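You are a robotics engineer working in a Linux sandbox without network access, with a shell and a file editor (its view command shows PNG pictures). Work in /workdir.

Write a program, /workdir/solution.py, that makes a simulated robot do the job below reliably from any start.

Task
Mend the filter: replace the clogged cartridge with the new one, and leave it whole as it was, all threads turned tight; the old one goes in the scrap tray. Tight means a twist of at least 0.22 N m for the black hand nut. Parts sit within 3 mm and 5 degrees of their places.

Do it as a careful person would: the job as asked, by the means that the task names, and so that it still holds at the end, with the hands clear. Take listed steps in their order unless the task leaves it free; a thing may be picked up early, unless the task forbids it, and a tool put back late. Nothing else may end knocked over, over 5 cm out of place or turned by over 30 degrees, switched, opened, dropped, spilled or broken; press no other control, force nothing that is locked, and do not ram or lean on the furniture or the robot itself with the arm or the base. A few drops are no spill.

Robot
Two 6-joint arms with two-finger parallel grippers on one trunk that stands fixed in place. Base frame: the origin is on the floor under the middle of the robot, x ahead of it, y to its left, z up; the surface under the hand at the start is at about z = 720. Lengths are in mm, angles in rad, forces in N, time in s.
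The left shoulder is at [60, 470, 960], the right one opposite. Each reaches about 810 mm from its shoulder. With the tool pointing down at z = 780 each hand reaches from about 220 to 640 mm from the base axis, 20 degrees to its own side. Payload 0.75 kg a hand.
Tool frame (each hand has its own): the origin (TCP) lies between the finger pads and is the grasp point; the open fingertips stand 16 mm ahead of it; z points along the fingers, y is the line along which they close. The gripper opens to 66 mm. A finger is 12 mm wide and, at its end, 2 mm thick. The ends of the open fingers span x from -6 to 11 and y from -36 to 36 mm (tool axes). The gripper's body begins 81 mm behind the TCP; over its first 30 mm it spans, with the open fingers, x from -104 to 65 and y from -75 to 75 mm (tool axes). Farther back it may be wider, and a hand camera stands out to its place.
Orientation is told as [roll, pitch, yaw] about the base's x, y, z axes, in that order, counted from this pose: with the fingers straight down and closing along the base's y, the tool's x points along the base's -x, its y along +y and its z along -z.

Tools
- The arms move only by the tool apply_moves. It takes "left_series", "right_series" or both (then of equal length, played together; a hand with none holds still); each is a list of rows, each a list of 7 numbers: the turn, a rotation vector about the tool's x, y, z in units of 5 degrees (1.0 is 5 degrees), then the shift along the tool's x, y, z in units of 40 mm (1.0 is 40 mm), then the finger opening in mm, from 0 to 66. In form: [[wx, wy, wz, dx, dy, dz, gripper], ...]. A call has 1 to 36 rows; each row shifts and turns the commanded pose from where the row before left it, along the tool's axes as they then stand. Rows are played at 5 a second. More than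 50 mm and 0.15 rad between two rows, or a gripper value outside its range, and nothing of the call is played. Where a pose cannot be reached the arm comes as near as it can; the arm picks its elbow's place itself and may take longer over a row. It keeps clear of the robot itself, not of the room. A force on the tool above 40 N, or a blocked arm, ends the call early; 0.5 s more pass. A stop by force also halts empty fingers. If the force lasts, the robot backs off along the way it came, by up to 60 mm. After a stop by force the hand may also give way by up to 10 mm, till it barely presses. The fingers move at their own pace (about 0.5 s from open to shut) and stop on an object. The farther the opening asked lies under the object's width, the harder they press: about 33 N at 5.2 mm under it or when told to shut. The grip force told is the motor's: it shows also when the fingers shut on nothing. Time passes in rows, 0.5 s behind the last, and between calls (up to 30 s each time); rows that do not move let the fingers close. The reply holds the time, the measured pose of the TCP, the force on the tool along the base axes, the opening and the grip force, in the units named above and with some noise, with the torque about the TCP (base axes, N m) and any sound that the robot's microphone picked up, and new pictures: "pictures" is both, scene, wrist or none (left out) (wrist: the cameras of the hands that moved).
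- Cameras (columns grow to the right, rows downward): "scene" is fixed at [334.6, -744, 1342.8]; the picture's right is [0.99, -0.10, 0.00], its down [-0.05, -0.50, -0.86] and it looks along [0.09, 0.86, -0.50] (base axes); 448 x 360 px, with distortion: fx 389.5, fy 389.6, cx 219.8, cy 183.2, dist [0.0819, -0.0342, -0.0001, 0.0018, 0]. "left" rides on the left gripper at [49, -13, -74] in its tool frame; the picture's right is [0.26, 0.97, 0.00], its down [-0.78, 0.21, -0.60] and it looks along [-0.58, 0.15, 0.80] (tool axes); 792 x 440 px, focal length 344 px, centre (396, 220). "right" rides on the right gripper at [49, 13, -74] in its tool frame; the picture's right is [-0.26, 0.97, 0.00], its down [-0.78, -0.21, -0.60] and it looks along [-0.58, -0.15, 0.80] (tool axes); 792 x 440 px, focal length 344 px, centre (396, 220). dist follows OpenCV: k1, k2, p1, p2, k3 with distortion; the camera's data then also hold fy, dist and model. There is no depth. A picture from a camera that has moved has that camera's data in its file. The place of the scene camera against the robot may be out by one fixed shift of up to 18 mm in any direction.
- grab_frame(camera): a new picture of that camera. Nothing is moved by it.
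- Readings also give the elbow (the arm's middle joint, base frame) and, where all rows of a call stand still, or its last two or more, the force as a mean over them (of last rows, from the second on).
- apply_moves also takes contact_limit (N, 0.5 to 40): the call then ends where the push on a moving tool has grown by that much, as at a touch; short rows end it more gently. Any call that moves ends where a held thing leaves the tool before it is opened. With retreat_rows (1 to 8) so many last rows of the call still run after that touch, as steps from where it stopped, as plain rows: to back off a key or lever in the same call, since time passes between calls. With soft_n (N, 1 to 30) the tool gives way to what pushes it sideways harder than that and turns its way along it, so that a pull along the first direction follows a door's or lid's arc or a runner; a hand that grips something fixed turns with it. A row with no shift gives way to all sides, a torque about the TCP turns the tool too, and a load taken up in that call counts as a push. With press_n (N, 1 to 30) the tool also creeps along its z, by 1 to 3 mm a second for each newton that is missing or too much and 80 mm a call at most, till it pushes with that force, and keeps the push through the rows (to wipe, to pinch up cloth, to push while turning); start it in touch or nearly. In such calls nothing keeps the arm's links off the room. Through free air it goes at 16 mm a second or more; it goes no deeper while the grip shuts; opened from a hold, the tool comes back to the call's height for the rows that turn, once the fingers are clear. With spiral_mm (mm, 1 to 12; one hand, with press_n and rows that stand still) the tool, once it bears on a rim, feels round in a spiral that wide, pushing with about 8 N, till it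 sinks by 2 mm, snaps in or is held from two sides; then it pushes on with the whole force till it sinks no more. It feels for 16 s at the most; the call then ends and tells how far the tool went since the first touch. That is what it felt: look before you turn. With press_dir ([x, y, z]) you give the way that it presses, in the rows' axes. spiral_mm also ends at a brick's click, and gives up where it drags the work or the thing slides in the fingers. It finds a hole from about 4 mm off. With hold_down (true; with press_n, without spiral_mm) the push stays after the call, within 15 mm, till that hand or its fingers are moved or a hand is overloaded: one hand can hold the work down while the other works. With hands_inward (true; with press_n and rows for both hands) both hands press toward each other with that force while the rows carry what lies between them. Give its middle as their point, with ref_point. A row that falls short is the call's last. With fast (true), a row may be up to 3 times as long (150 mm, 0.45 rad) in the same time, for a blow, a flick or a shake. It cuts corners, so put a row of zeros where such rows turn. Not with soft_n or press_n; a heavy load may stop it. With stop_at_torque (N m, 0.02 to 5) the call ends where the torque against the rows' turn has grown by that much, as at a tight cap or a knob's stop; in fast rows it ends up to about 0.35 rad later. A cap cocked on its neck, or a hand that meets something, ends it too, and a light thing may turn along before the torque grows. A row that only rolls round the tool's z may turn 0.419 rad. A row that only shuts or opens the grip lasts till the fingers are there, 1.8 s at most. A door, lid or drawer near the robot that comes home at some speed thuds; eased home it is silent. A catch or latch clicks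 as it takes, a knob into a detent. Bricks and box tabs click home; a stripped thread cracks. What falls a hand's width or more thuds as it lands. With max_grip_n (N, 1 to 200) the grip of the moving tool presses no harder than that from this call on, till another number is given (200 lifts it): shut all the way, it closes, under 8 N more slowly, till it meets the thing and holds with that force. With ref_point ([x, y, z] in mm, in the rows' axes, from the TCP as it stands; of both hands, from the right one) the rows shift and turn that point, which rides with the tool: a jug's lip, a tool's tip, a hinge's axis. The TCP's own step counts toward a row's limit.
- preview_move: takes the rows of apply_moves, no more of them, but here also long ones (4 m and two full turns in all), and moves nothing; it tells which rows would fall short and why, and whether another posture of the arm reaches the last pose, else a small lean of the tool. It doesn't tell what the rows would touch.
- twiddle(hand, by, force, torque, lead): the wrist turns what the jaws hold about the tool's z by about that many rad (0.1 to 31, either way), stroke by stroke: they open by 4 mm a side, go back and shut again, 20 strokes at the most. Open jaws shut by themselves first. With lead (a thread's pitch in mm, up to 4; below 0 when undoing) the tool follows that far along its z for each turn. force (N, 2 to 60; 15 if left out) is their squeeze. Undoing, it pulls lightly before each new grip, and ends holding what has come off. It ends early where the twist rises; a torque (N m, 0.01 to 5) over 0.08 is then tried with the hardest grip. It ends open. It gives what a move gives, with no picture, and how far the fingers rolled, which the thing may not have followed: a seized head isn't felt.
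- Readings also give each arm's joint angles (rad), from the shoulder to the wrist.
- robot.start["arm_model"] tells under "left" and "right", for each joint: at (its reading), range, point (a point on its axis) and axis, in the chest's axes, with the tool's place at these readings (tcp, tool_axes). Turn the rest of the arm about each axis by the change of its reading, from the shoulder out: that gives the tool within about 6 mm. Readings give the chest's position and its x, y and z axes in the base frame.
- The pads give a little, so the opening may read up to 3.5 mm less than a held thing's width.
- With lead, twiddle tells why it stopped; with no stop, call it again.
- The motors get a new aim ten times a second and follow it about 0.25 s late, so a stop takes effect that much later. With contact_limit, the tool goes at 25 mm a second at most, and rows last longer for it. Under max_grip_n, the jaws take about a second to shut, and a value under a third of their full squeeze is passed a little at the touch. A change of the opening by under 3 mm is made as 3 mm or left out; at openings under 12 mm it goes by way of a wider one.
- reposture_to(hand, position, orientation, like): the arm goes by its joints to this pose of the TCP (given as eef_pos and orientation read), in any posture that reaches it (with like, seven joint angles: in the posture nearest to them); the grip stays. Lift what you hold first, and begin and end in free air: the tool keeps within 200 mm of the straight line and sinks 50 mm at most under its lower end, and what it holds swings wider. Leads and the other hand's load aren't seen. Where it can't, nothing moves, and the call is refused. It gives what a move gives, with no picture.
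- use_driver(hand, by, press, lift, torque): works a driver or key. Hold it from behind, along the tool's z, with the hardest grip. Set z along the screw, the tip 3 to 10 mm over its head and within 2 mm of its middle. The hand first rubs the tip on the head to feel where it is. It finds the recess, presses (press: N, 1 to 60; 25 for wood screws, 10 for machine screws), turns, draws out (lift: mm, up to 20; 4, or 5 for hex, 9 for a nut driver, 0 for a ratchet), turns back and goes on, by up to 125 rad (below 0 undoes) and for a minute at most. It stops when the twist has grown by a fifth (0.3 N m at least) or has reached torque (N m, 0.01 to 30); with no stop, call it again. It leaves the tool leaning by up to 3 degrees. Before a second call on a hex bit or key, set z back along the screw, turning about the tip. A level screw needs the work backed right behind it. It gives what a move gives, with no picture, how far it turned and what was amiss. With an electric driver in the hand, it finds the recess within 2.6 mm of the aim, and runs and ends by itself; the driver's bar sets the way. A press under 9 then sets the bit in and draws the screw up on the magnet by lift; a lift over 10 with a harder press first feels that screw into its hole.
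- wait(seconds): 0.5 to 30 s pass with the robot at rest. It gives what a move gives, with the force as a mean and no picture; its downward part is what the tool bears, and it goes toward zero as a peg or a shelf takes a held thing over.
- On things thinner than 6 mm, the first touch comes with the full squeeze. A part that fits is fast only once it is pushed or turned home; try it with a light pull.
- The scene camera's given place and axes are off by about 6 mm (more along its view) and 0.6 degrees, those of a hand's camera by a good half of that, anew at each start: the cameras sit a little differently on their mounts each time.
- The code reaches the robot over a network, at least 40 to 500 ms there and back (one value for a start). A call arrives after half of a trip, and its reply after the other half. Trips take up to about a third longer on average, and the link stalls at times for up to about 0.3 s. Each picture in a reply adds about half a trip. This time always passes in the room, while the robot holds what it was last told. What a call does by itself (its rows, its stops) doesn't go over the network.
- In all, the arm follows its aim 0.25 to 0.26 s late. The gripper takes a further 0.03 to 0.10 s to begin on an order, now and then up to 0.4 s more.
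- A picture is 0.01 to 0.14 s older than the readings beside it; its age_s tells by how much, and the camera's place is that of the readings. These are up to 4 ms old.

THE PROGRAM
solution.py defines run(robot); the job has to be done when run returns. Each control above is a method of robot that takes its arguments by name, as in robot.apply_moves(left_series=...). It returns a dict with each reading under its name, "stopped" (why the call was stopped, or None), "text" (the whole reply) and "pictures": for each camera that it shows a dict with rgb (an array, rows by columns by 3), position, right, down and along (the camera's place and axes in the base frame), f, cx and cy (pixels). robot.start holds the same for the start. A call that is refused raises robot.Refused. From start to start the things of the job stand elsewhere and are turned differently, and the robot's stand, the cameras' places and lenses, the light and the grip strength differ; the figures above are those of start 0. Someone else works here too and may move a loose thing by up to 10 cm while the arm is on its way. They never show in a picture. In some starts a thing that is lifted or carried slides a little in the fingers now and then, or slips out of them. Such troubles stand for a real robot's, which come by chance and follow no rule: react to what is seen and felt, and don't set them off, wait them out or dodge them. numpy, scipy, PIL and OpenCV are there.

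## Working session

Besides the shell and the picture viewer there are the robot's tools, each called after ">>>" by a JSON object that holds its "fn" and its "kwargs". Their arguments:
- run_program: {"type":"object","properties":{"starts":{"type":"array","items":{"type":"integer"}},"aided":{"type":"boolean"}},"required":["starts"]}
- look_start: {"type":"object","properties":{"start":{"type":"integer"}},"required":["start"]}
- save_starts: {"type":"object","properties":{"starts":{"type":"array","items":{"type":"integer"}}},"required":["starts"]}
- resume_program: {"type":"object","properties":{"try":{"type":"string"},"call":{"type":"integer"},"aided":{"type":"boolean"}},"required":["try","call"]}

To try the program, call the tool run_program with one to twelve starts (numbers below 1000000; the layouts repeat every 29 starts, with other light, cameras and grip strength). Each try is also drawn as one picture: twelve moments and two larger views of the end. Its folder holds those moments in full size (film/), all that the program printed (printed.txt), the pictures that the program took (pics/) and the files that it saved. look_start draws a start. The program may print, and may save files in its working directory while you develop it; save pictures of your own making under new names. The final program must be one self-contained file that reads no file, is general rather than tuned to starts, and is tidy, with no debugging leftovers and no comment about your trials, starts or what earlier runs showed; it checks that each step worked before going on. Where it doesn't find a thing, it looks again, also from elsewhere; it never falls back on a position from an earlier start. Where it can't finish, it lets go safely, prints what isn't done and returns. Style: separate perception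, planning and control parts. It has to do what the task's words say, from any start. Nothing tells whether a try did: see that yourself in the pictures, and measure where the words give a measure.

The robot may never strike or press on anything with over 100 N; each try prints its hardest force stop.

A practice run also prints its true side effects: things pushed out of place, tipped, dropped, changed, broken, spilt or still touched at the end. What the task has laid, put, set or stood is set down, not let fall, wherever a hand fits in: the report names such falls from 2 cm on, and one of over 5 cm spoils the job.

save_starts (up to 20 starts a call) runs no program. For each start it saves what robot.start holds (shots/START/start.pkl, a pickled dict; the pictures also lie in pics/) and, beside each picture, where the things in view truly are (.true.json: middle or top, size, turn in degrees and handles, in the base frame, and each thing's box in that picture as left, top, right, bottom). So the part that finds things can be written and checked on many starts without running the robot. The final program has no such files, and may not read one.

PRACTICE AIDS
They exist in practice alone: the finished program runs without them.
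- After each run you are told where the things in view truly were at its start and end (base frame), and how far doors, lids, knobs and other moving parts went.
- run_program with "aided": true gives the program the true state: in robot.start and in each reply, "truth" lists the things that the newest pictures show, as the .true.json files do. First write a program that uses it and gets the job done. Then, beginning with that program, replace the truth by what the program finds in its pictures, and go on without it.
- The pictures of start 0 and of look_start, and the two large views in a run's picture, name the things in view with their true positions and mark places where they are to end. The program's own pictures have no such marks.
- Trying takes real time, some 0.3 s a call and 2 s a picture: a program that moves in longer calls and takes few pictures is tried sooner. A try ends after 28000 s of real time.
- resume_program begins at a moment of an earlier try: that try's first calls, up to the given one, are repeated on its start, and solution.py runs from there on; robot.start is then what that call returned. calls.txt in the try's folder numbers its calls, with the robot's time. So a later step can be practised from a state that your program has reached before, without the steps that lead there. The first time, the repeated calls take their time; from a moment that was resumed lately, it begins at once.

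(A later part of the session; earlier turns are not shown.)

View /workdir/dev/sheet0.png

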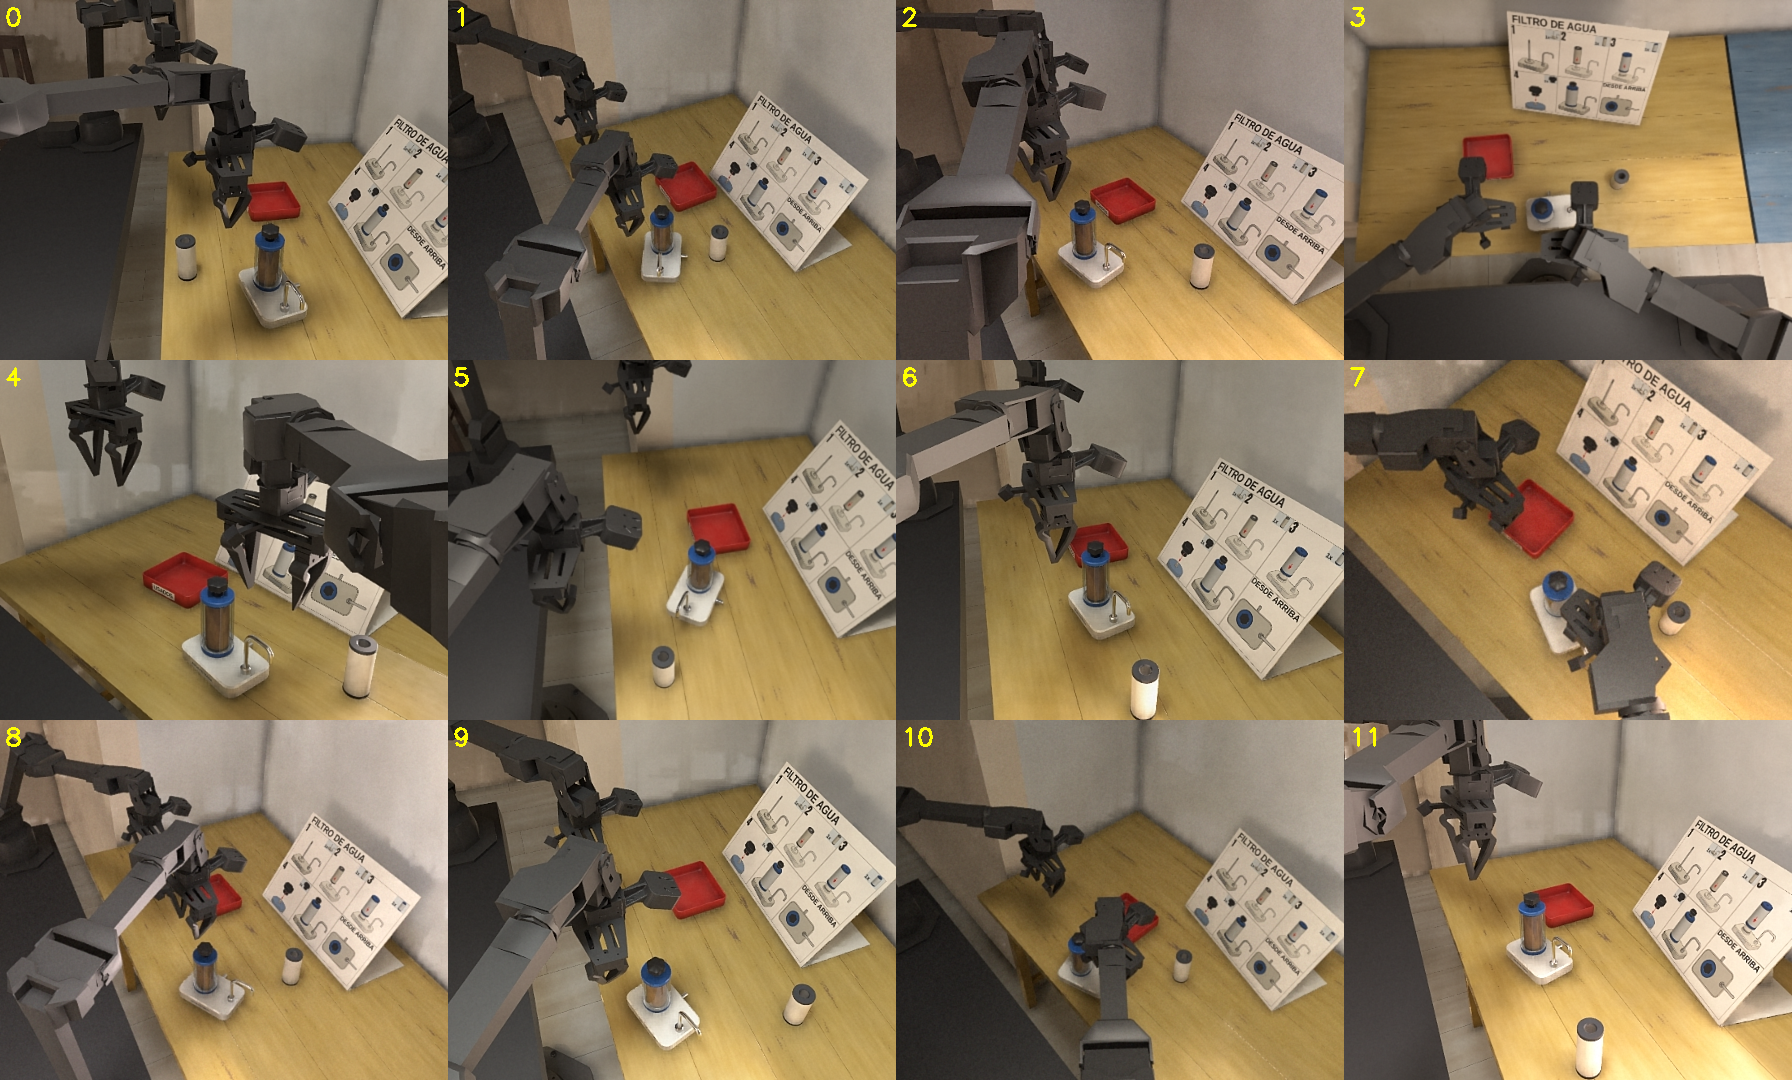

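View /workdir/dev/sheet1.png

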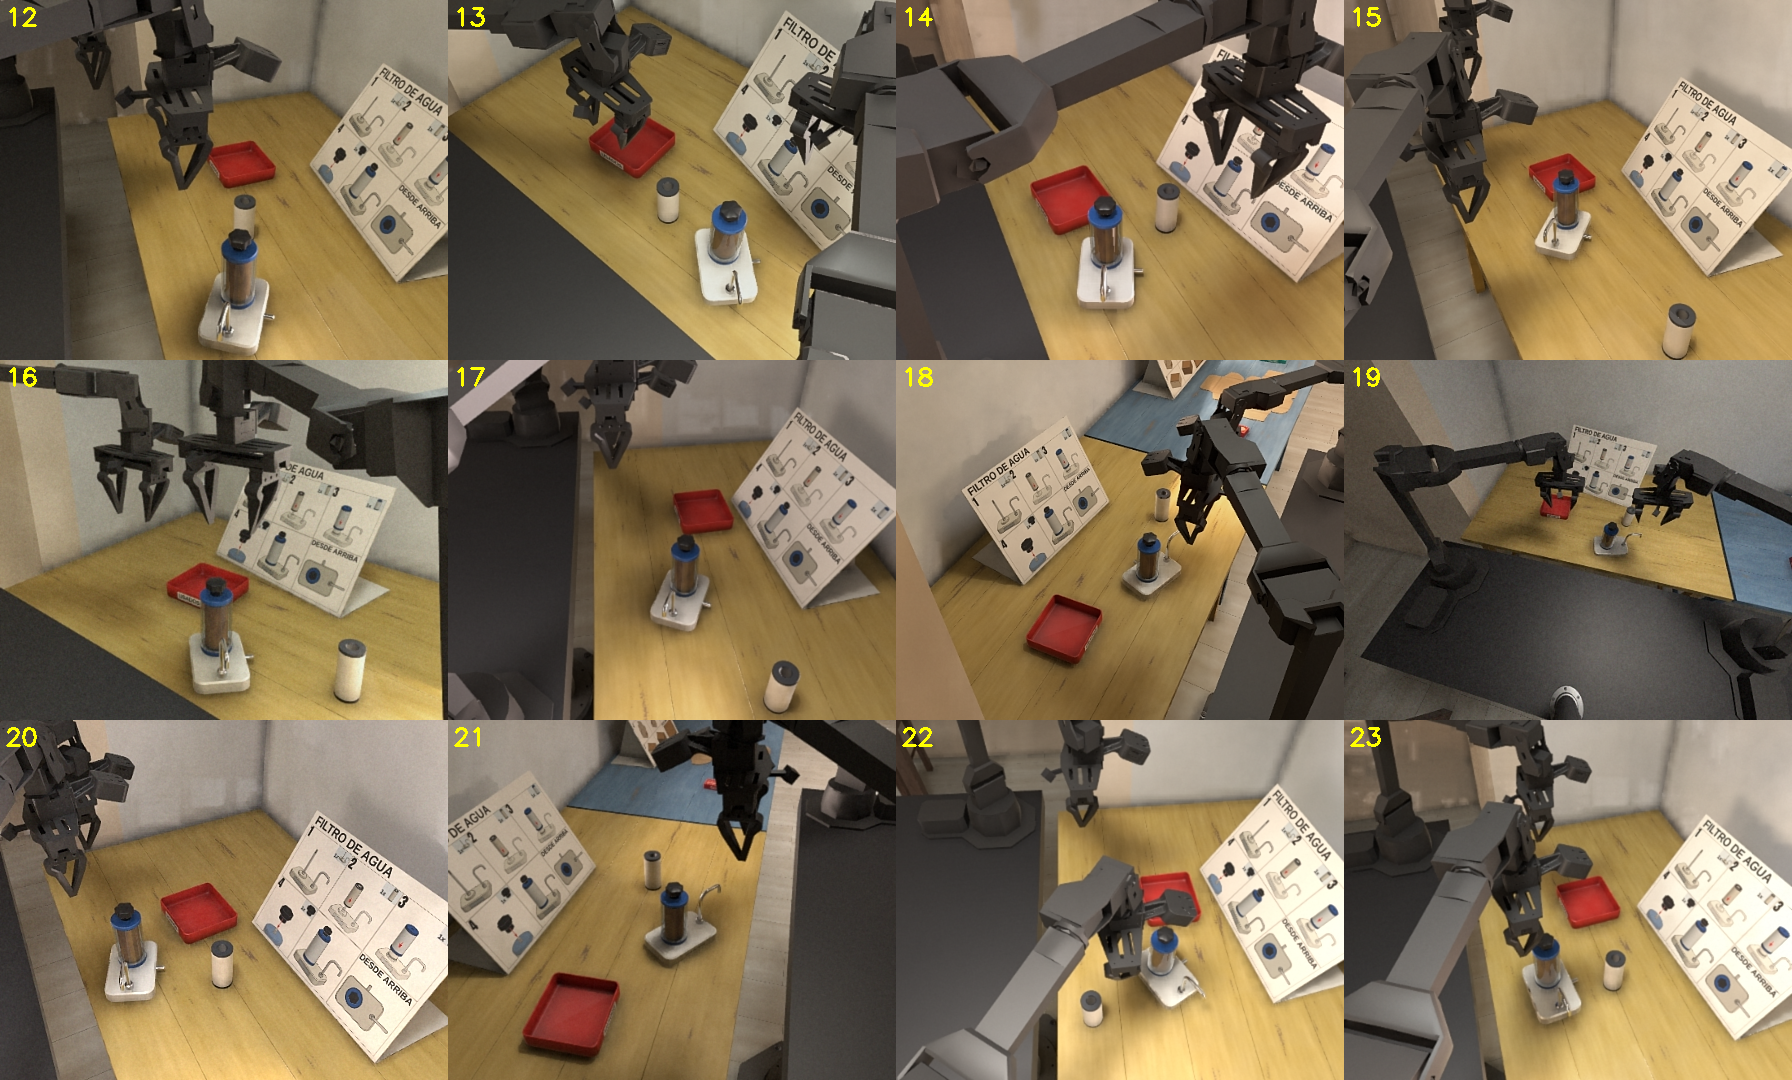

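```bash
cd /workdir; cat > dev/lib.py <<'E'
import numpy as np, cv2, pickle, os
from scipy.spatial.transform import Rotation as Rot
R0=np.diag([-1.,1,-1])
def rotv(v): return Rot.from_rotvec(np.asarray(v,float)).as_matrix()
def logv(R): return Rot.from_matrix(R).as_rotvec()
def Rz(a): return rotv([0,0,a])
def rpy2R(o): return Rot.from_euler('xyz',o).as_matrix()@R0
def R2rpy(R): return Rot.from_matrix(R@R0).as_euler('xyz')
SH={'left':np.array([60,470,960.]),'right':np.array([60,-470,960.])}
def toolR(az,tilt,roll=0):
    return Rz(az)@rotv([0,-tilt,0])@R0@Rz(roll)
def azim(h,p): return np.arctan2(p[1]-SH[h][1],p[0]-SH[h][0])
class Bot:
    def __init__(s,robot):
        s.r=robot; s.last=robot.start; s.n=0; s.log=[]
        s.grip={h:66. if s.last[h+'_finger_gap']>64 else 0. for h in SH}
        s.rec('start',{},robot.start)
    def rec(s,name,kw,r):
        d={k:v for k,v in r.items() if k!='pictures'}
        d['pictures']={c:{**{k:v for k,v in p.items() if k!='rgb'},'png':cv2.imencode('.png',p['rgb'][...,::-1])[1]} for c,p in (r.get('pictures') or {}).items()}
        s.log.append((name,kw,d))
    def save(s): pickle.dump(s.log,open('log.pkl','wb'))
    def call(s,name,**kw):
        r=getattr(s.r,name)(**kw); s.rec(name,kw,r)
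        if 'left_eef_pos' in r: s.last=r
        return r
    def pose(s,h): return np.array(s.last[h+'_eef_pos'],float),rpy2R(s.last[h+'_orientation'])
    def rows(s,h,dp,dR,step=30,astep=0.13,hold=0):
        p,R=s.pose(h); w=logv(dR)
        n=int(max(1,np.ceil(np.linalg.norm(dp)/step),np.ceil(np.linalg.norm(w)/astep)))
        out=[]
        for i in range(n):
            Ri=rotv(w*i/n)@R
            out.append(list(Ri.T@w/n/np.radians(5))+list(Ri.T@np.asarray(dp,float)/n/40)+[s.grip[h]])
        out+=[[0]*6+[s.grip[h]]]*hold
        return [[float(x) for x in r] for r in out]
    def rel(s,h,dp,dR=np.eye(3),step=30,hold=0,**kw):
        rows=s.rows(h,dp,dR,step,hold=hold)
        while rows:
            r=s.call('apply_moves',**{h+'_series':rows[:36]},**kw); rows=rows[36:]
            if r['stopped']: print('STOP',r['stopped']); break
        return r
    def goto(s,h,p,R,it=1,**kw):
        for i in range(it):
            p0,R0_=s.pose(h); r=s.rel(h,np.array(p)-p0,R@R0_.T,**kw)
            p0,R0_=s.pose(h); print(h,'err',np.round(p0-p,1),np.round(np.degrees(logv(R0_@R.T)),2),'F',r[h+'_ft_force'],r[h+'_wrist_torque'],'t',r['clock'])
        return r
    def fingers(s,h,g,**kw):
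        s.grip[h]=g; return s.call('apply_moves',**{h+'_series':[[0.]*6+[float(g)]]},**kw)
    def grab(s,c): return s.call('grab_frame',camera=c)
E
cat > dev/e1.py <<'E'
def run(robot):
    b=Bot(robot)
    try:
        h='right'
        p,R=b.pose(h)
        for i in range(3):
            r=b.rel(h,[0,0,0],hold=1); print(r[h+'_eef_pos'],r[h+'_orientation'],r['clock'])
        print(r['text']); print(r.keys())
        for d in [1,1,1,1,1,-1,-1,-1,-1,-1,-1,5,-5]:
            r=b.rel(h,[d,0,0]); print(d,r[h+'_eef_pos'],r[h+'_orientation'],r[h+'_ft_force'],r['clock'])
        for d in [2,2,2,2,-2,-2,-2,-2,-2,10,-10]:
            r=b.rel(h,[0,0,d]); print(d,r[h+'_eef_pos'],r[h+'_orientation'],r[h+'_ft_force'],r['clock'])
        b.goto(h,[540,-140,1000],toolR(0,0.5),it=2); r=b.grab(h); print(r['text']); print(r.get('truth'))
        b.goto(h,[420,-200,950],toolR(0.5,0.0),it=2); b.grab(h)
        b.goto(h,[440,-165,900],toolR(0.5,0.3),it=2); b.grab(h)
        b.goto(h,[480,-139,960],toolR(0.6,0.0),it=2); b.grab(h)
        b.goto(h,[389,-238,1015],toolR(0.,0.0),it=2); b.grab(h)
        h='left'
        b.goto(h,[380,100,900],toolR(-1.1,0.3),it=2); b.grab(h)
        b.goto(h,[420,-10,880],toolR(-1.1,0.5),it=2); b.grab(h)
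        b.goto(h,[300,-20,900],toolR(-1.1,0.0),it=2); b.grab(h); b.grab('scene')
    finally: b.save()
E
cat dev/lib.py dev/e1.py > solution.py
```

```text
(no output)
```

>>> {"fn": "run_program", "kwargs": {"starts": [0], "aided": true}}

```text
start 0: the program ran to its end; ended at 65 s after 52 calls; force stops 0; side effects: none; picture: runs/004_start0/film.png
truly, at the start (base frame, mm): water filter base middle [504.0, -175.0, 797.0], turned -76.0 degrees; new cartridge middle [315.0, -67.0, 770.0], turned 46.0 degrees; clear filter housing middle [485.0, -136.0, 805.0], turned -76.0 degrees; black hand nut middle [485.0, -136.0, 877.0], turned -76.0 degrees; clogged cartridge middle [485.0, -136.0, 804.0], turned -76.0 degrees; filter scrap top [560.0, 190.0, 724.0], turned -87.0 degrees
truly, at the end (base frame, mm): water filter base middle [504.0, -175.0, 797.0], turned -76.0 degrees; new cartridge middle [315.0, -67.0, 770.0], turned 46.0 degrees; clear filter housing middle [485.0, -136.0, 805.0], turned -76.0 degrees; black hand nut middle [485.0, -136.0, 877.0], turned -76.0 degrees; clogged cartridge middle [485.0, -136.0, 804.0], turned -76.0 degrees; filter scrap top [560.0, 190.0, 724.0], turned -87.0 degrees; scrap tray middle [560.0, 190.0, 737.0], turned -87.0 degrees
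   0.06  0.23] F [-14.0, -11.6, -3.3] [-0.09, 0.18, -0.04] t 35.7
taken
[{'name': 'water filter base', 'centre': [504.0, -175.0, 797.0], 'size': [195.0, 118.0, 154.0], 'yaw': -76.0, 'tilt': 0, 'foot_top_z': [720.0, 874.0]}, {'name': 'new cartridge', 'centre': [315.0, -67.0, 770.0], 'size': [44.0, 44.0, 100.0], 'yaw': 46.0, 'tilt': 0, 'foot_top_z': [720.0, 820.0]}, {'name': 'clear filter housing', 'centre': [485.0, -136.0, 805.0], 'size': [60.0, 60.0, 118.0], 'yaw': -76.0, 'tilt': 0, 'foot_top_z': [746.0, 864.0]}, {'name': 'black hand nut', 'centre': [485.0, -136.0, 877.0], 'size': [37.0, 37.0, 26.0], 'yaw': -76.0, 'tilt': 0, 'foot_top_z': [864.0, 890.0]}, {'name': 'clogged cartridge', 'centre': [485.0, -136.0, 804.0], 'size': [44.0, 44.0, 100.0], 'yaw': -76.0, 'tilt': 0, 'foot_top_z': [754.0, 854.0]}, {'name': 'filter scrap', 'top': [560.0, 190.0, 724.0], 'size': [144.0, 134.0], 'yaw': -87.0}, {'name': 'leaflet', 'centre': [829.0, -25.0, 853.0], 'size': [420.0, 193.0, 265.0], 'yaw': -90.0, 'tilt': 0, 'foot_top_z': [720.0, 985.0]}, {'name': 'scrap tray', 'centre': [560.0, 190.0, 737.0], 'size': [150.0, 140.0, 35.0], 'yaw': -87.0, 'tilt': 0, 'foot_top_z': [720.0, 755.0]}]
right err [ 6.4  2.9 -8.6] [-0.09 -0.31 -0.06] F [13.1, 10.8, -0.5] [0.1, -0.29, 0.03] t 38.6
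right err [ 0.3 -1.3  0.8] [-0.05 -0.16 -0.06] F [12.9, 9.2, -0.9] [0.07, -0.32, 0.05] t 39.8
right err [-2.8 -0.6  5. ] [ 0.12  0.59 -0.23] F [8.0, 6.6, 0.4] [0.01, 0.21, -0.07] t 42.1
right err [0.2 1.2 5.3] [ 0.51 -0.37  0.03] F [3.9, 2.5, 3.3] [-0.08, 0.3, -0.07] t 43.2
right err [-1.  -0.9 -3.1] [-0.26 -0.53 -0.  ] F [-14.7, -11.6, -4.0] [-0.06, -0.2, -0.02] t 45.6
right err [-0.5 -0.1  0.7] [-0.13  0.19 -0.  ] F [-16.8, -13.4, -5.3] [0.07, -0.32, -0.01] t 46.8
right err [ 2.7  3.  -5.3] [-0.23  0.51  0.69] F [10.9, 8.9, 1.1] [0.13, -0.28, -0.01] t 49.5
right err [-0.5 -1.  -0.2] [ 0.11  0.11 -0.  ] F [11.3, 7.9, 1.9] [0.02, -0.16, 0.06] t 50.6
left err [ 1.1 -1.4  7.1] [-0.28 -0.33  0.28] F [1.3, -2.3, 4.9] [0.23, 0.07, -0.06] t 54.1
left err [-0.9 -1.2 -0.3] [-0.31 -0.03 -0.32] F [1.2, -2.2, 5.3] [0.25, 0.12, 0.0] t 55.2
left err [-2.5  6.  -7.7] [ 0.91  0.75 -0.13] F [-8.7, 11.5, 1.5] [0.25, 0.08, -0.08] t 57.7
left err [ 1.5 -0.7  0.8] [-0.31 -0.16  0.06] F [-10.2, 13.3, -0.3] [-0.18, -0.06, 0.08] t 59.2
left err [ 0.1 -2.4  0.3] [ 0.03 -0.31 -0.06] F [-8.6, 17.9, -1.6] [-0.06, 0.04, -0.01] t 61.8
left err [ 0.  -1.9 -1.2] [ 0.23 -0.2   0.06] F [3.6, -10.3, 2.9] [0.19, 0.16, -0.04] t 63.0
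```

```bash
cd /workdir; ls runs/004_start0 runs/004_start0/*/; cut -c1-220 runs/004_start0/printed.txt | head -60; head -5 runs/004_start0/calls.txt
```

```text
runs/004_start0:
calls.txt
film
film.png
log.pkl
pics
printed.txt
solution.py

runs/004_start0/film/:
00_0s.png
01_5s.png
02_11s.png
03_23s.png
04_29s.png
05_35s.png
06_40s.png
07_46s.png
08_51s.png
09_62s.png
10_64s.png
11_65s.png

runs/004_start0/pics/:
000_left.json
000_left.png
000_right.json
000_right.png
000_scene.json
000_scene.png
036_right.json
036_right.png
040_right.json
040_right.png
043_right.json
043_right.png
047_right.json
047_right.png
051_right.json
051_right.png
054_left.json
054_left.png
058_left.json
058_left.png
062_left.json
062_left.png
063_scene.json
063_scene.png
[389.4, -238.6, 1014.7] [-0.01, 0.011, 0.005] 1.3
[389.4, -238.6, 1014.7] [-0.01, 0.011, 0.005] 2.6
[389.4, -238.6, 1014.8] [-0.01, 0.011, 0.005] 4.0
clock: 4.0
left_eef_pos: [280.9, 66.0, 1071.2]
left_orientation: [0.016, 0.009, -0.003]
left_ft_force: [0.2, 0.6, -0.3]
left_mean force: [-0.45, 0.5, -0.12]
left_wrist_torque: [0.15, -0.03, 0.02]
left_finger_gap: 65.9
left_finger_force: 0.1
left_joint angles: [1.07, 0.391, 0.0, 0.991, 0.0, 1.778, 1.065]
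left_elbow: [141.0, 321.0, 1215.0]
right_eef_pos: [389.4, -238.6, 1014.8]
right_orientation: [-0.01, 0.011, 0.005]
right_ft_force: [-0.2, -1.3, -1.1]
right_mean force: [-1.22, -1.23, -0.91]
right_wrist_torque: [0.15, 0.0, 0.0]
right_finger_gap: 65.9
right_finger_force: 0.0
right_joint angles: [0.614, 0.161, 0.0, 1.517, -0.002, 1.478, 0.607]
right_elbow: [146.9, -407.9, 1247.0]
right joints allow a turn about the tool's z of: [2.443, -3.665]
chest position: [0.1, -0.3, 960.0]
chest axes: [[1.0, 0.0, 0.0], [0.0, 1.0, 0.0], [0.0, 0.0, 1.0]]
dict_keys(['stopped', 'text', 'clock', 'left_eef_pos', 'left_orientation', 'left_ft_force', 'left_mean force', 'left_wrist_torque', 'left_finger_gap', 'left_finger_force', 'left_joint angles', 'left_elbow', 'right_eef_po
1 [389.4, -238.5, 1014.8] [-0.01, 0.011, 0.005] [-3.5, -3.1, -1.6] 5.1
1 [389.5, -238.5, 1014.9] [-0.011, 0.009, 0.006] [-4.5, -3.5, -2.3] 6.3
1 [389.6, -238.4, 1015.0] [-0.011, 0.009, 0.006] [-8.8, -6.0, -4.2] 7.5
1 [389.8, -238.6, 1014.8] [-0.01, 0.011, 0.007] [-10.6, -7.0, -4.3] 8.7
1 [391.4, -237.4, 1015.6] [-0.01, 0.009, 0.007] [-10.6, -6.8, -4.8] 9.8
-1 [391.7, -237.5, 1015.7] [-0.01, 0.009, 0.007] [-0.4, -1.2, -0.6] 11.0
-1 [391.7, -237.6, 1015.6] [-0.01, 0.009, 0.007] [1.5, 1.2, 2.6] 12.1
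-1 [391.6, -237.7, 1015.5] [-0.01, 0.009, 0.007] [6.8, 4.3, 3.8] 13.3
-1 [391.4, -237.8, 1015.1] [-0.01, 0.009, 0.007] [7.3, 5.6, 3.4] 14.5
-1 [390.8, -238.3, 1014.4] [-0.012, 0.012, 0.005] [7.6, 4.0, 3.6] 15.7
-1 [390.1, -237.9, 1013.5] [-0.012, 0.012, 0.005] [8.8, 5.0, 4.3] 16.9
5 [390.8, -238.6, 1013.6] [-0.012, 0.012, 0.007] [-8.5, -5.3, -4.6] 18.1
-5 [390.3, -238.8, 1013.2] [-0.014, 0.014, 0.003] [9.4, 7.2, 3.5] 19.2
2 [390.0, -238.7, 1013.1] [-0.014, 0.014, 0.003] [8.7, 5.4, -0.1] 20.4
2 [388.8, -239.3, 1013.1] [-0.017, 0.019, 0.004] [2.3, 1.0, -5.2] 21.6
2 [388.2, -239.9, 1014.1] [-0.019, 0.023, 0.003] [-1.0, -1.0, -6.2] 22.8
2 [388.3, -239.8, 1015.9] [-0.019, 0.023, 0.003] [-0.1, 0.1, -6.7] 24.0
-2 [388.5, -239.6, 1016.3] [-0.018, 0.021, 0.005] [7.6, 4.2, -0.4] 25.1
-2 [389.2, -238.8, 1016.3] [-0.016, 0.016, 0.005] [8.9, 6.2, 3.3] 26.3
-2 [390.0, -238.2, 1016.2] [-0.012, 0.012, 0.005] [8.0, 4.9, 3.3] 27.5
-2 [389.8, -238.6, 1014.0] [-0.012, 0.012, 0.005] [8.9, 5.5, 4.7] 28.7
-2 [389.6, -238.5, 1012.0] [-0.012, 0.011, 0.005] [8.5, 5.4, 4.0] 29.9
10 [388.1, -239.5, 1016.5] [-0.017, 0.021, 0.005] [-1.4, -1.0, -5.7] 31.0
-10 [389.4, -238.6, 1012.6] [-0.01, 0.01, 0.005] [8.0, 5.8, 4.4] 32.2
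right err [-4.5 -1.7 -0.4] [-0.05  0.52 -0.14] F [-12.1, -11.0, -3.5] [-0.07, 0.28, -0.08] t 34.6
right err [0.1 2.1 0.5] [-0.1   0.06  0.23] F [-14.0, -11.6, -3.3] [-0.09, 0.18, -0.04] t 35.7
taken
[{'name': 'water filter base', 'centre': [504.0, -175.0, 797.0], 'size': [195.0, 118.0, 154.0], 'yaw': -76.0, 'tilt': 0, 'foot_top_z': [720.0, 874.0]}, {'name': 'new cartridge', 'centre': [315.0, -67.0, 770.0], 'size': [
right err [ 6.4  2.9 -8.6] [-0.09 -0.31 -0.06] F [13.1, 10.8, -0.5] [0.1, -0.29, 0.03] t 38.6
right err [ 0.3 -1.3  0.8] [-0.05 -0.16 -0.06] F [12.9, 9.2, -0.9] [0.07, -0.32, 0.05] t 39.8
right err [-2.8 -0.6  5. ] [ 0.12  0.59 -0.23] F [8.0, 6.6, 0.4] [0.01, 0.21, -0.07] t 42.1
right err [0.2 1.2 5.3] [ 0.51 -0.37  0.03] F [3.9, 2.5, 3.3] [-0.08, 0.3, -0.07] t 43.2
right err [-1.  -0.9 -3.1] [-0.26 -0.53 -0.  ] F [-14.7, -11.6, -4.0] [-0.06, -0.2, -0.02] t 45.6
right err [-0.5 -0.1  0.7] [-0.13  0.19 -0.  ] F [-16.8, -13.4, -5.3] [0.07, -0.32, -0.01] t 46.8
1 1.3 s apply_moves
2 2.6 s apply_moves
3 4.0 s apply_moves
4 5.1 s apply_moves
5 6.3 s apply_moves
```

```bash
cd /workdir; cat > dev/mont.py <<'E'
import sys,cv2,numpy as np
out=sys.argv[1]; cols=int(sys.argv[2]); sc=float(sys.argv[3]); ims=[]
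for f in sys.argv[4:]:
    im=cv2.imread(f)
    if 'left' in f.split('/')[-1] or 'right' in f.split('/')[-1]: im=im[::-1,::-1].copy()
    im=cv2.resize(im,None,fx=sc,fy=sc,interpolation=cv2.INTER_AREA if sc<1 else cv2.INTER_CUBIC)
    cv2.putText(im,f.split('/')[-1][:-4],(3,14),0,0.5,(0,255,255),1); ims.append(im)
H=max(i.shape[0] for i in ims);W=max(i.shape[1] for i in ims)
ims=[np.pad(i,((0,H-i.shape[0]),(0,W-i.shape[1]),(0,0))) for i in ims]
while len(ims)%cols: ims.append(np.zeros((H,W,3),np.uint8))
cv2.imwrite(out,np.vstack([np.hstack(ims[i:i+cols]) for i in range(0,len(ims),cols)]))
E
P=runs/004_start0/pics; python3 dev/mont.py dev/m.png 2 1 $P/036_right.png $P/040_right.png $P/043_right.png $P/047_right.png $P/051_right.png $P/054_left.png $P/058_left.png $P/062_left.png
```

```text
(no output)
```

View /workdir/dev/m.png

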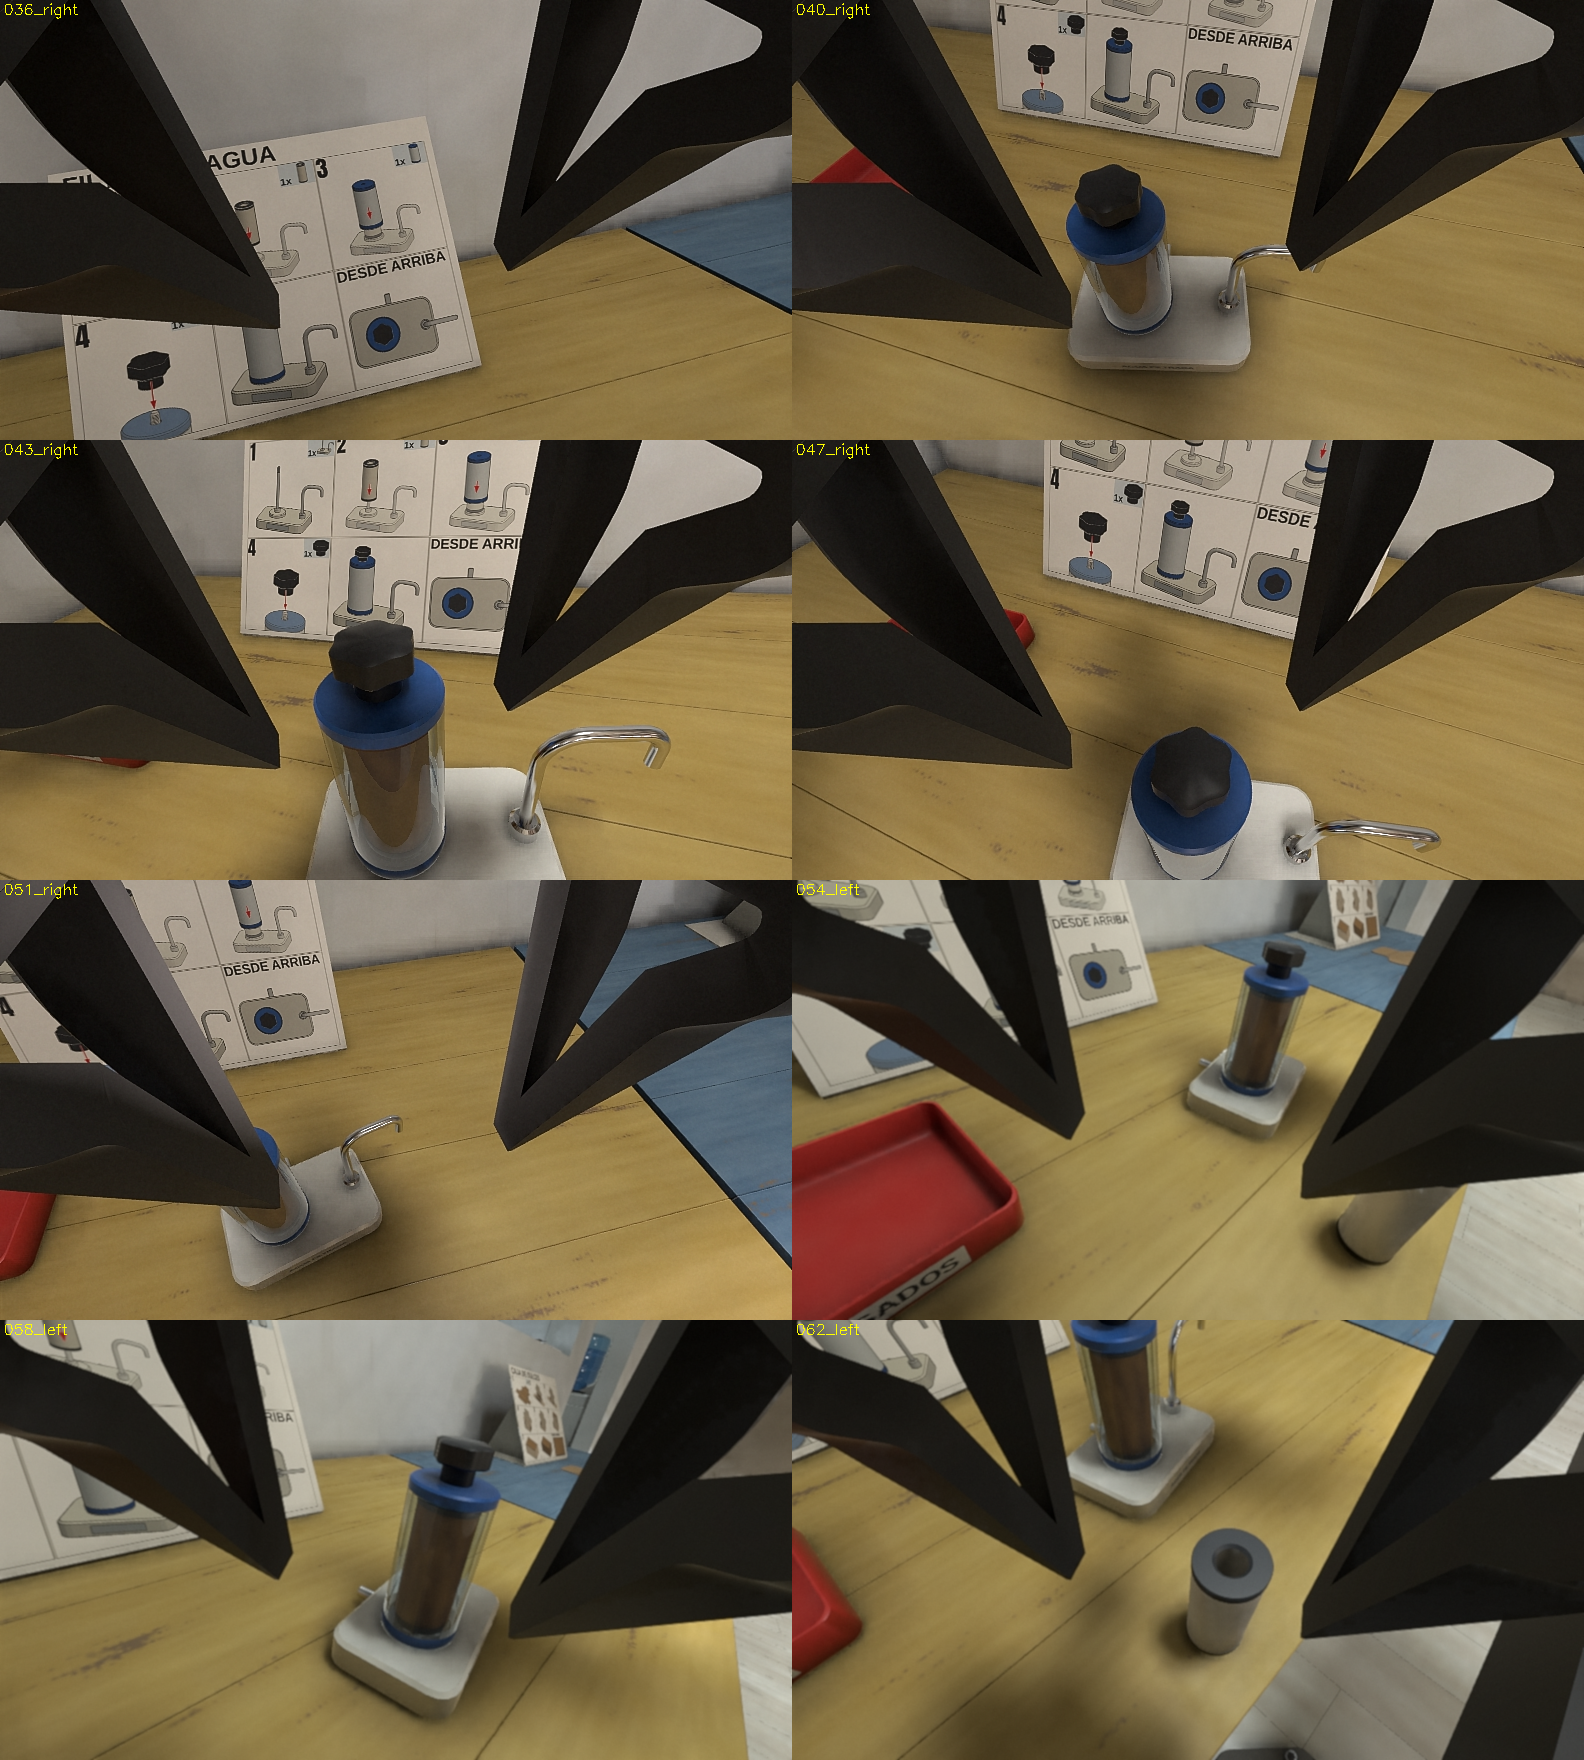

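```bash
cd /workdir; cat > dev/ov.py <<'E'
import sys,pickle,cv2,numpy as np
sys.path.insert(0,'dev'); from lib import *
def load(run):
    L=pickle.load(open(f'runs/{run}/log.pkl','rb'))
    for n,k,d in L:
        for c,p in d['pictures'].items(): p['rgb']=cv2.imdecode(p['png'],1)[...,::-1].copy()
    return L
def proj(p,X):
    Rc=np.array([p['right'],p['down'],p['along']]); c=(np.asarray(X)-p['position'])@Rc.T
    return c[...,:2]/c[...,2:]*p['f']+[p['cx'],p['cy']]
def circ(c,r,z):
    a=np.linspace(0,2*np.pi,60); return np.c_[c[0]+r*np.cos(a),c[1]+r*np.sin(a),0*a+z]
if __name__=='__main__':
    L=load(sys.argv[1]); ims=[]
    for n,k,d in L[1:]:
        for c,p in d['pictures'].items():
            if c=='scene': continue
            im=p['rgb'][...,::-1].copy()
            for X in [circ((485,-136),30,864),circ((485,-136),30,746),circ((485,-136),18,890),circ((315,-67),22,820),circ((315,-67),22,720)]:
                cv2.polylines(im,[np.int32(np.clip(proj(p,X),-5000,5000)*16)],True,(0,255,0),1,16,4)
            ims.append(im[::-1,::-1])
    ims=[ims[i] for i in (1,2,3,5,6,7)]
    cv2.imwrite('dev/m.png',cv2.resize(np.vstack([np.hstack(ims[i:i+2]) for i in range(0,6,2)]),None,fx=.7,fy=.7,interpolation=cv2.INTER_AREA))
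E
python3 dev/ov.py 004_start0
```

```text
(no output)
```

View /workdir/dev/m.png

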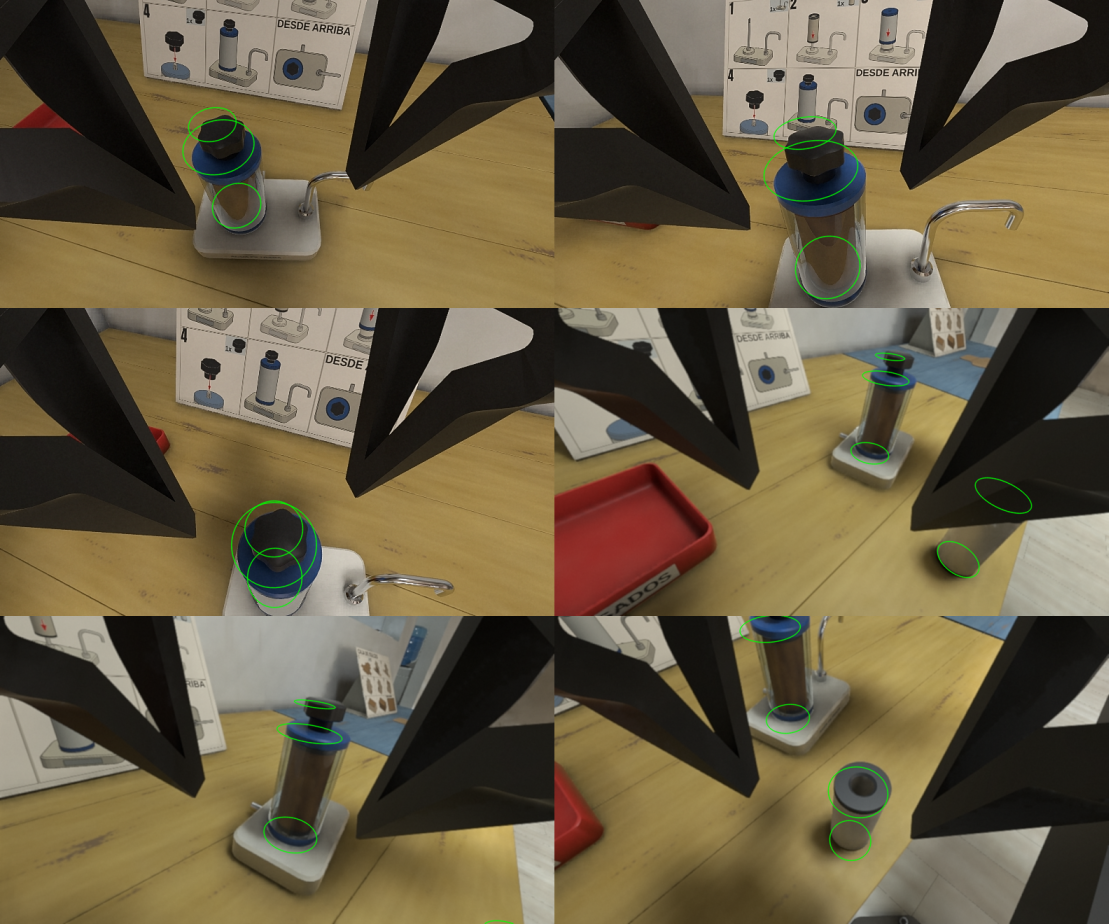

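```bash
cd /workdir; cat > dev/e2.py <<'E'
def tr(r):
    for t in r.get('truth') or []:
        if t['name'] in ('black hand nut','water filter base','clear filter housing'): print('   ',t['name'],t['centre'],t['yaw'],t['tilt'],t['foot_top_z'])
def st(r,h): print('>>',r['clock'],r['stopped'],r[h+'_eef_pos'],r[h+'_orientation'],r[h+'_ft_force'],r[h+'_wrist_torque'],r[h+'_finger_gap'],r[h+'_finger_force'],{k:v for k,v in r.items() if not k.startswith(('left','right','chest')) and k not in('text','pictures','truth','clock','stopped')})
def run(robot):
    b=Bot(robot)
    try:
        h='right'
        b.goto('left',[400,20,900],toolR(-1.1,0.4))
        b.goto(h,[485,-136,930],toolR(0.6,0.0),it=2); b.grab(h); b.grab('left')
        b.goto(h,[485,-136,888],toolR(0.6,0.0),it=2); b.grab(h); b.grab('left')
        r=b.fingers(h,0,max_grip_n=10); st(r,h); tr(b.grab(h)); b.grab('left')
        for i in range(5):
            r=b.call('twiddle',hand=h,by=-6.3,force=30,lead=-1.25,torque=0.6); st(r,h); print([l for l in r['text'].split('\n') if not l.startswith(('left','right','chest'))]); tr(b.grab(h))
            if r[h+'_finger_force']>3: break
        b.grab('left')
    finally: b.save()
E
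cat dev/lib.py dev/e2.py > solution.py
```

```text
(no output)
```

>>> {"fn": "run_program", "kwargs": {"starts": [0], "aided": true}}

```text
start 0: the program ran to its end; ended at 116 s after 17 calls; force stops 0; side effects: filter nut is still touched; picture: runs/005_start0/film.png
truly, at the start (base frame, mm): water filter base middle [504.0, -175.0, 797.0], turned -76.0 degrees; new cartridge middle [315.0, -67.0, 770.0], turned 46.0 degrees; clear filter housing middle [485.0, -136.0, 805.0], turned -76.0 degrees; black hand nut middle [485.0, -136.0, 877.0], turned -76.0 degrees; clogged cartridge middle [485.0, -136.0, 804.0], turned -76.0 degrees; filter scrap top [560.0, 190.0, 724.0], turned -87.0 degrees
truly, at the end (base frame, mm): water filter base middle [504.0, -175.0, 797.0], turned -75.0 degrees; new cartridge middle [315.0, -67.0, 770.0], turned 46.0 degrees; clear filter housing middle [484.0, -136.0, 805.0], turned -75.0 degrees; black hand nut middle [485.0, -137.0, 878.0], turned 180.0 degrees; clogged cartridge middle [485.0, -136.0, 804.0], turned -75.0 degrees; scrap tray middle [560.0, 190.0, 737.0], turned -87.0 degrees; leaflet middle [829.0, -25.0, 853.0], turned -90.0 degrees
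left err [-0.4 -0.7  5.5] [-0.03 -0.19 -0.1 ] F [-1.0, 0.6, 4.1] [0.23, 0.09, -0.06] t 2.7
right err [-0.5 -1.6  1. ] [-0.06  0.09 -0.29] F [-16.9, -12.4, -3.5] [0.14, -0.22, 0.03] t 4.8
right err [ 0.6 -0.5  0.3] [ 0.    0.   -0.06] F [-16.1, -13.7, -2.2] [-0.1, 0.1, -0.03] t 6.1
right err [1.8 2.6 4.8] [ 0.39 -0.57  0.06] F [1.7, 1.0, 5.1] [-0.13, 0.21, 0.0] t 9.0
right err [-0.6  1.  -1.1] [ 0.06 -0.09  0.11] F [1.8, 2.9, 3.8] [-0.19, 0.27, -0.01] t 10.2
>> 14.8 None [486.8, -138.7, 885.2] [-0.004, 0.004, 0.599] [8.3, 6.3, 10.0] [-0.25, 0.16, 0.01] 35.8 9.4 {}
    water filter base [504.0, -175.0, 797.0] -76.0 0 [720.0, 874.0]
    clear filter housing [485.0, -136.0, 805.0] -76.0 0 [746.0, 864.0]
    black hand nut [485.0, -136.0, 877.0] -76.0 0 [864.0, 890.0]
>> 83.8 None [484.5, -139.8, 887.9] [-0.002, -0.014, -2.737] [-0.9, 0.0, -0.5] [-0.01, 0.06, -0.04] 54.6 0.1 {'fingers rolled': -4.52, 'strokes': 7}
['clock: 83.8', 'fingers rolled: -4.52', 'strokes: 7']
    water filter base [504.0, -175.0, 797.0] -75.0 0 [720.0, 874.0]
    clear filter housing [485.0, -136.0, 805.0] -75.0 0 [746.0, 864.0]
    black hand nut [485.0, -136.0, 878.0] 179.0 0 [865.0, 891.0]
>> 114.0 the arm has no room for the strokes [483.2, -140.6, 887.7] [0.014, -0.016, -2.733] [3.7, 2.6, -0.5] [-0.05, 0.03, -0.08] 35.5 33.1 {'fingers rolled': -0.052, 'strokes': 3}
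['clock: 114.0', 'fingers rolled: -0.052', 'strokes: 3', 'stopped: the arm has no room for the strokes']
    water filter base [504.0, -175.0, 797.0] -75.0 0 [720.0, 874.0]
    clear filter housing [485.0, -136.0, 805.0] -75.0 0 [746.0, 864.0]
    black hand nut [485.0, -137.0, 878.0] 180.0 0 [865.0, 891.0]
```

```bash
cd /workdir; P=runs/005_start0/pics; ls $P/*.png; python3 dev/mont.py dev/m.png 2 0.8 $(ls $P/*_right.png $P/*_left.png | grep -v 000_ | sort | sed -n '3,6p;8,9p'); python3 - <<'E'
import pickle
for n,k,d in pickle.load(open('runs/005_start0/log.pkl','rb')):
    if n=='twiddle': print(d['text'])
E
```

```text
runs/005_start0/pics/000_left.png
runs/005_start0/pics/000_right.png
runs/005_start0/pics/000_scene.png
runs/005_start0/pics/005_right.png
runs/005_start0/pics/006_left.png
runs/005_start0/pics/009_right.png
runs/005_start0/pics/010_left.png
runs/005_start0/pics/013_right.png
runs/005_start0/pics/014_left.png
runs/005_start0/pics/017_right.png
runs/005_start0/pics/020_right.png
runs/005_start0/pics/021_left.png
clock: 83.8
left_eef_pos: [399.4, 19.4, 902.1]
left_orientation: [0.002, -0.398, -1.101]
left_ft_force: [0.4, -0.7, 0.6]
left_mean force: [0.1, 0.04, -0.02]
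left_wrist_torque: [0.0, 0.0, -0.02]
left_finger_gap: 65.9
left_finger_force: 0.1
left_joint angles: [0.899, 0.539, 0.0, 1.372, 0.103, 0.843, -0.258]
left_elbow: [188.0, 309.0, 1187.1]
right_eef_pos: [484.5, -139.8, 887.9]
right_orientation: [-0.002, -0.014, -2.737]
right_ft_force: [-0.9, 0.0, -0.5]
right_mean force: [0.42, 0.39, 0.21]
right_wrist_torque: [-0.01, 0.06, -0.04]
right_finger_gap: 54.6
right_finger_force: 0.1
right_joint angles: [0.66, 0.735, 0.0, 1.021, 0.005, 1.398, -2.89]
right_elbow: [253.9, -320.1, 1143.2]
chest position: [0.1, -0.3, 960.0]
chest axes: [[1.0, 0.0, 0.0], [0.0, 1.0, 0.0], [0.0, 0.0, 1.0]]
fingers rolled: -4.52
strokes: 7
clock: 114.0
left_eef_pos: [399.4, 19.4, 902.1]
left_orientation: [0.002, -0.398, -1.101]
left_ft_force: [-0.2, -0.3, 0.6]
left_wrist_torque: [0.02, -0.03, -0.01]
left_finger_gap: 65.9
left_finger_force: 0.0
left_joint angles: [0.899, 0.539, 0.0, 1.372, 0.103, 0.843, -0.258]
left_elbow: [188.0, 309.0, 1187.1]
right_eef_pos: [483.2, -140.6, 887.7]
right_orientation: [0.014, -0.016, -2.733]
right_ft_force: [3.7, 2.6, -0.5]
right_wrist_torque: [-0.05, 0.03, -0.08]
right_finger_gap: 35.5
right_finger_force: 33.1
right_joint angles: [0.665, 0.733, 0.0, 1.023, -0.01, 1.403, -2.883]
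right_elbow: [252.8, -318.9, 1143.1]
chest position: [0.2, -0.3, 960.0]
chest axes: [[1.0, 0.0, -0.0001], [0.0, 1.0, 0.0], [0.0001, 0.0, 1.0]]
fingers rolled: -0.052
strokes: 3
stopped: the arm has no room for the strokes
```

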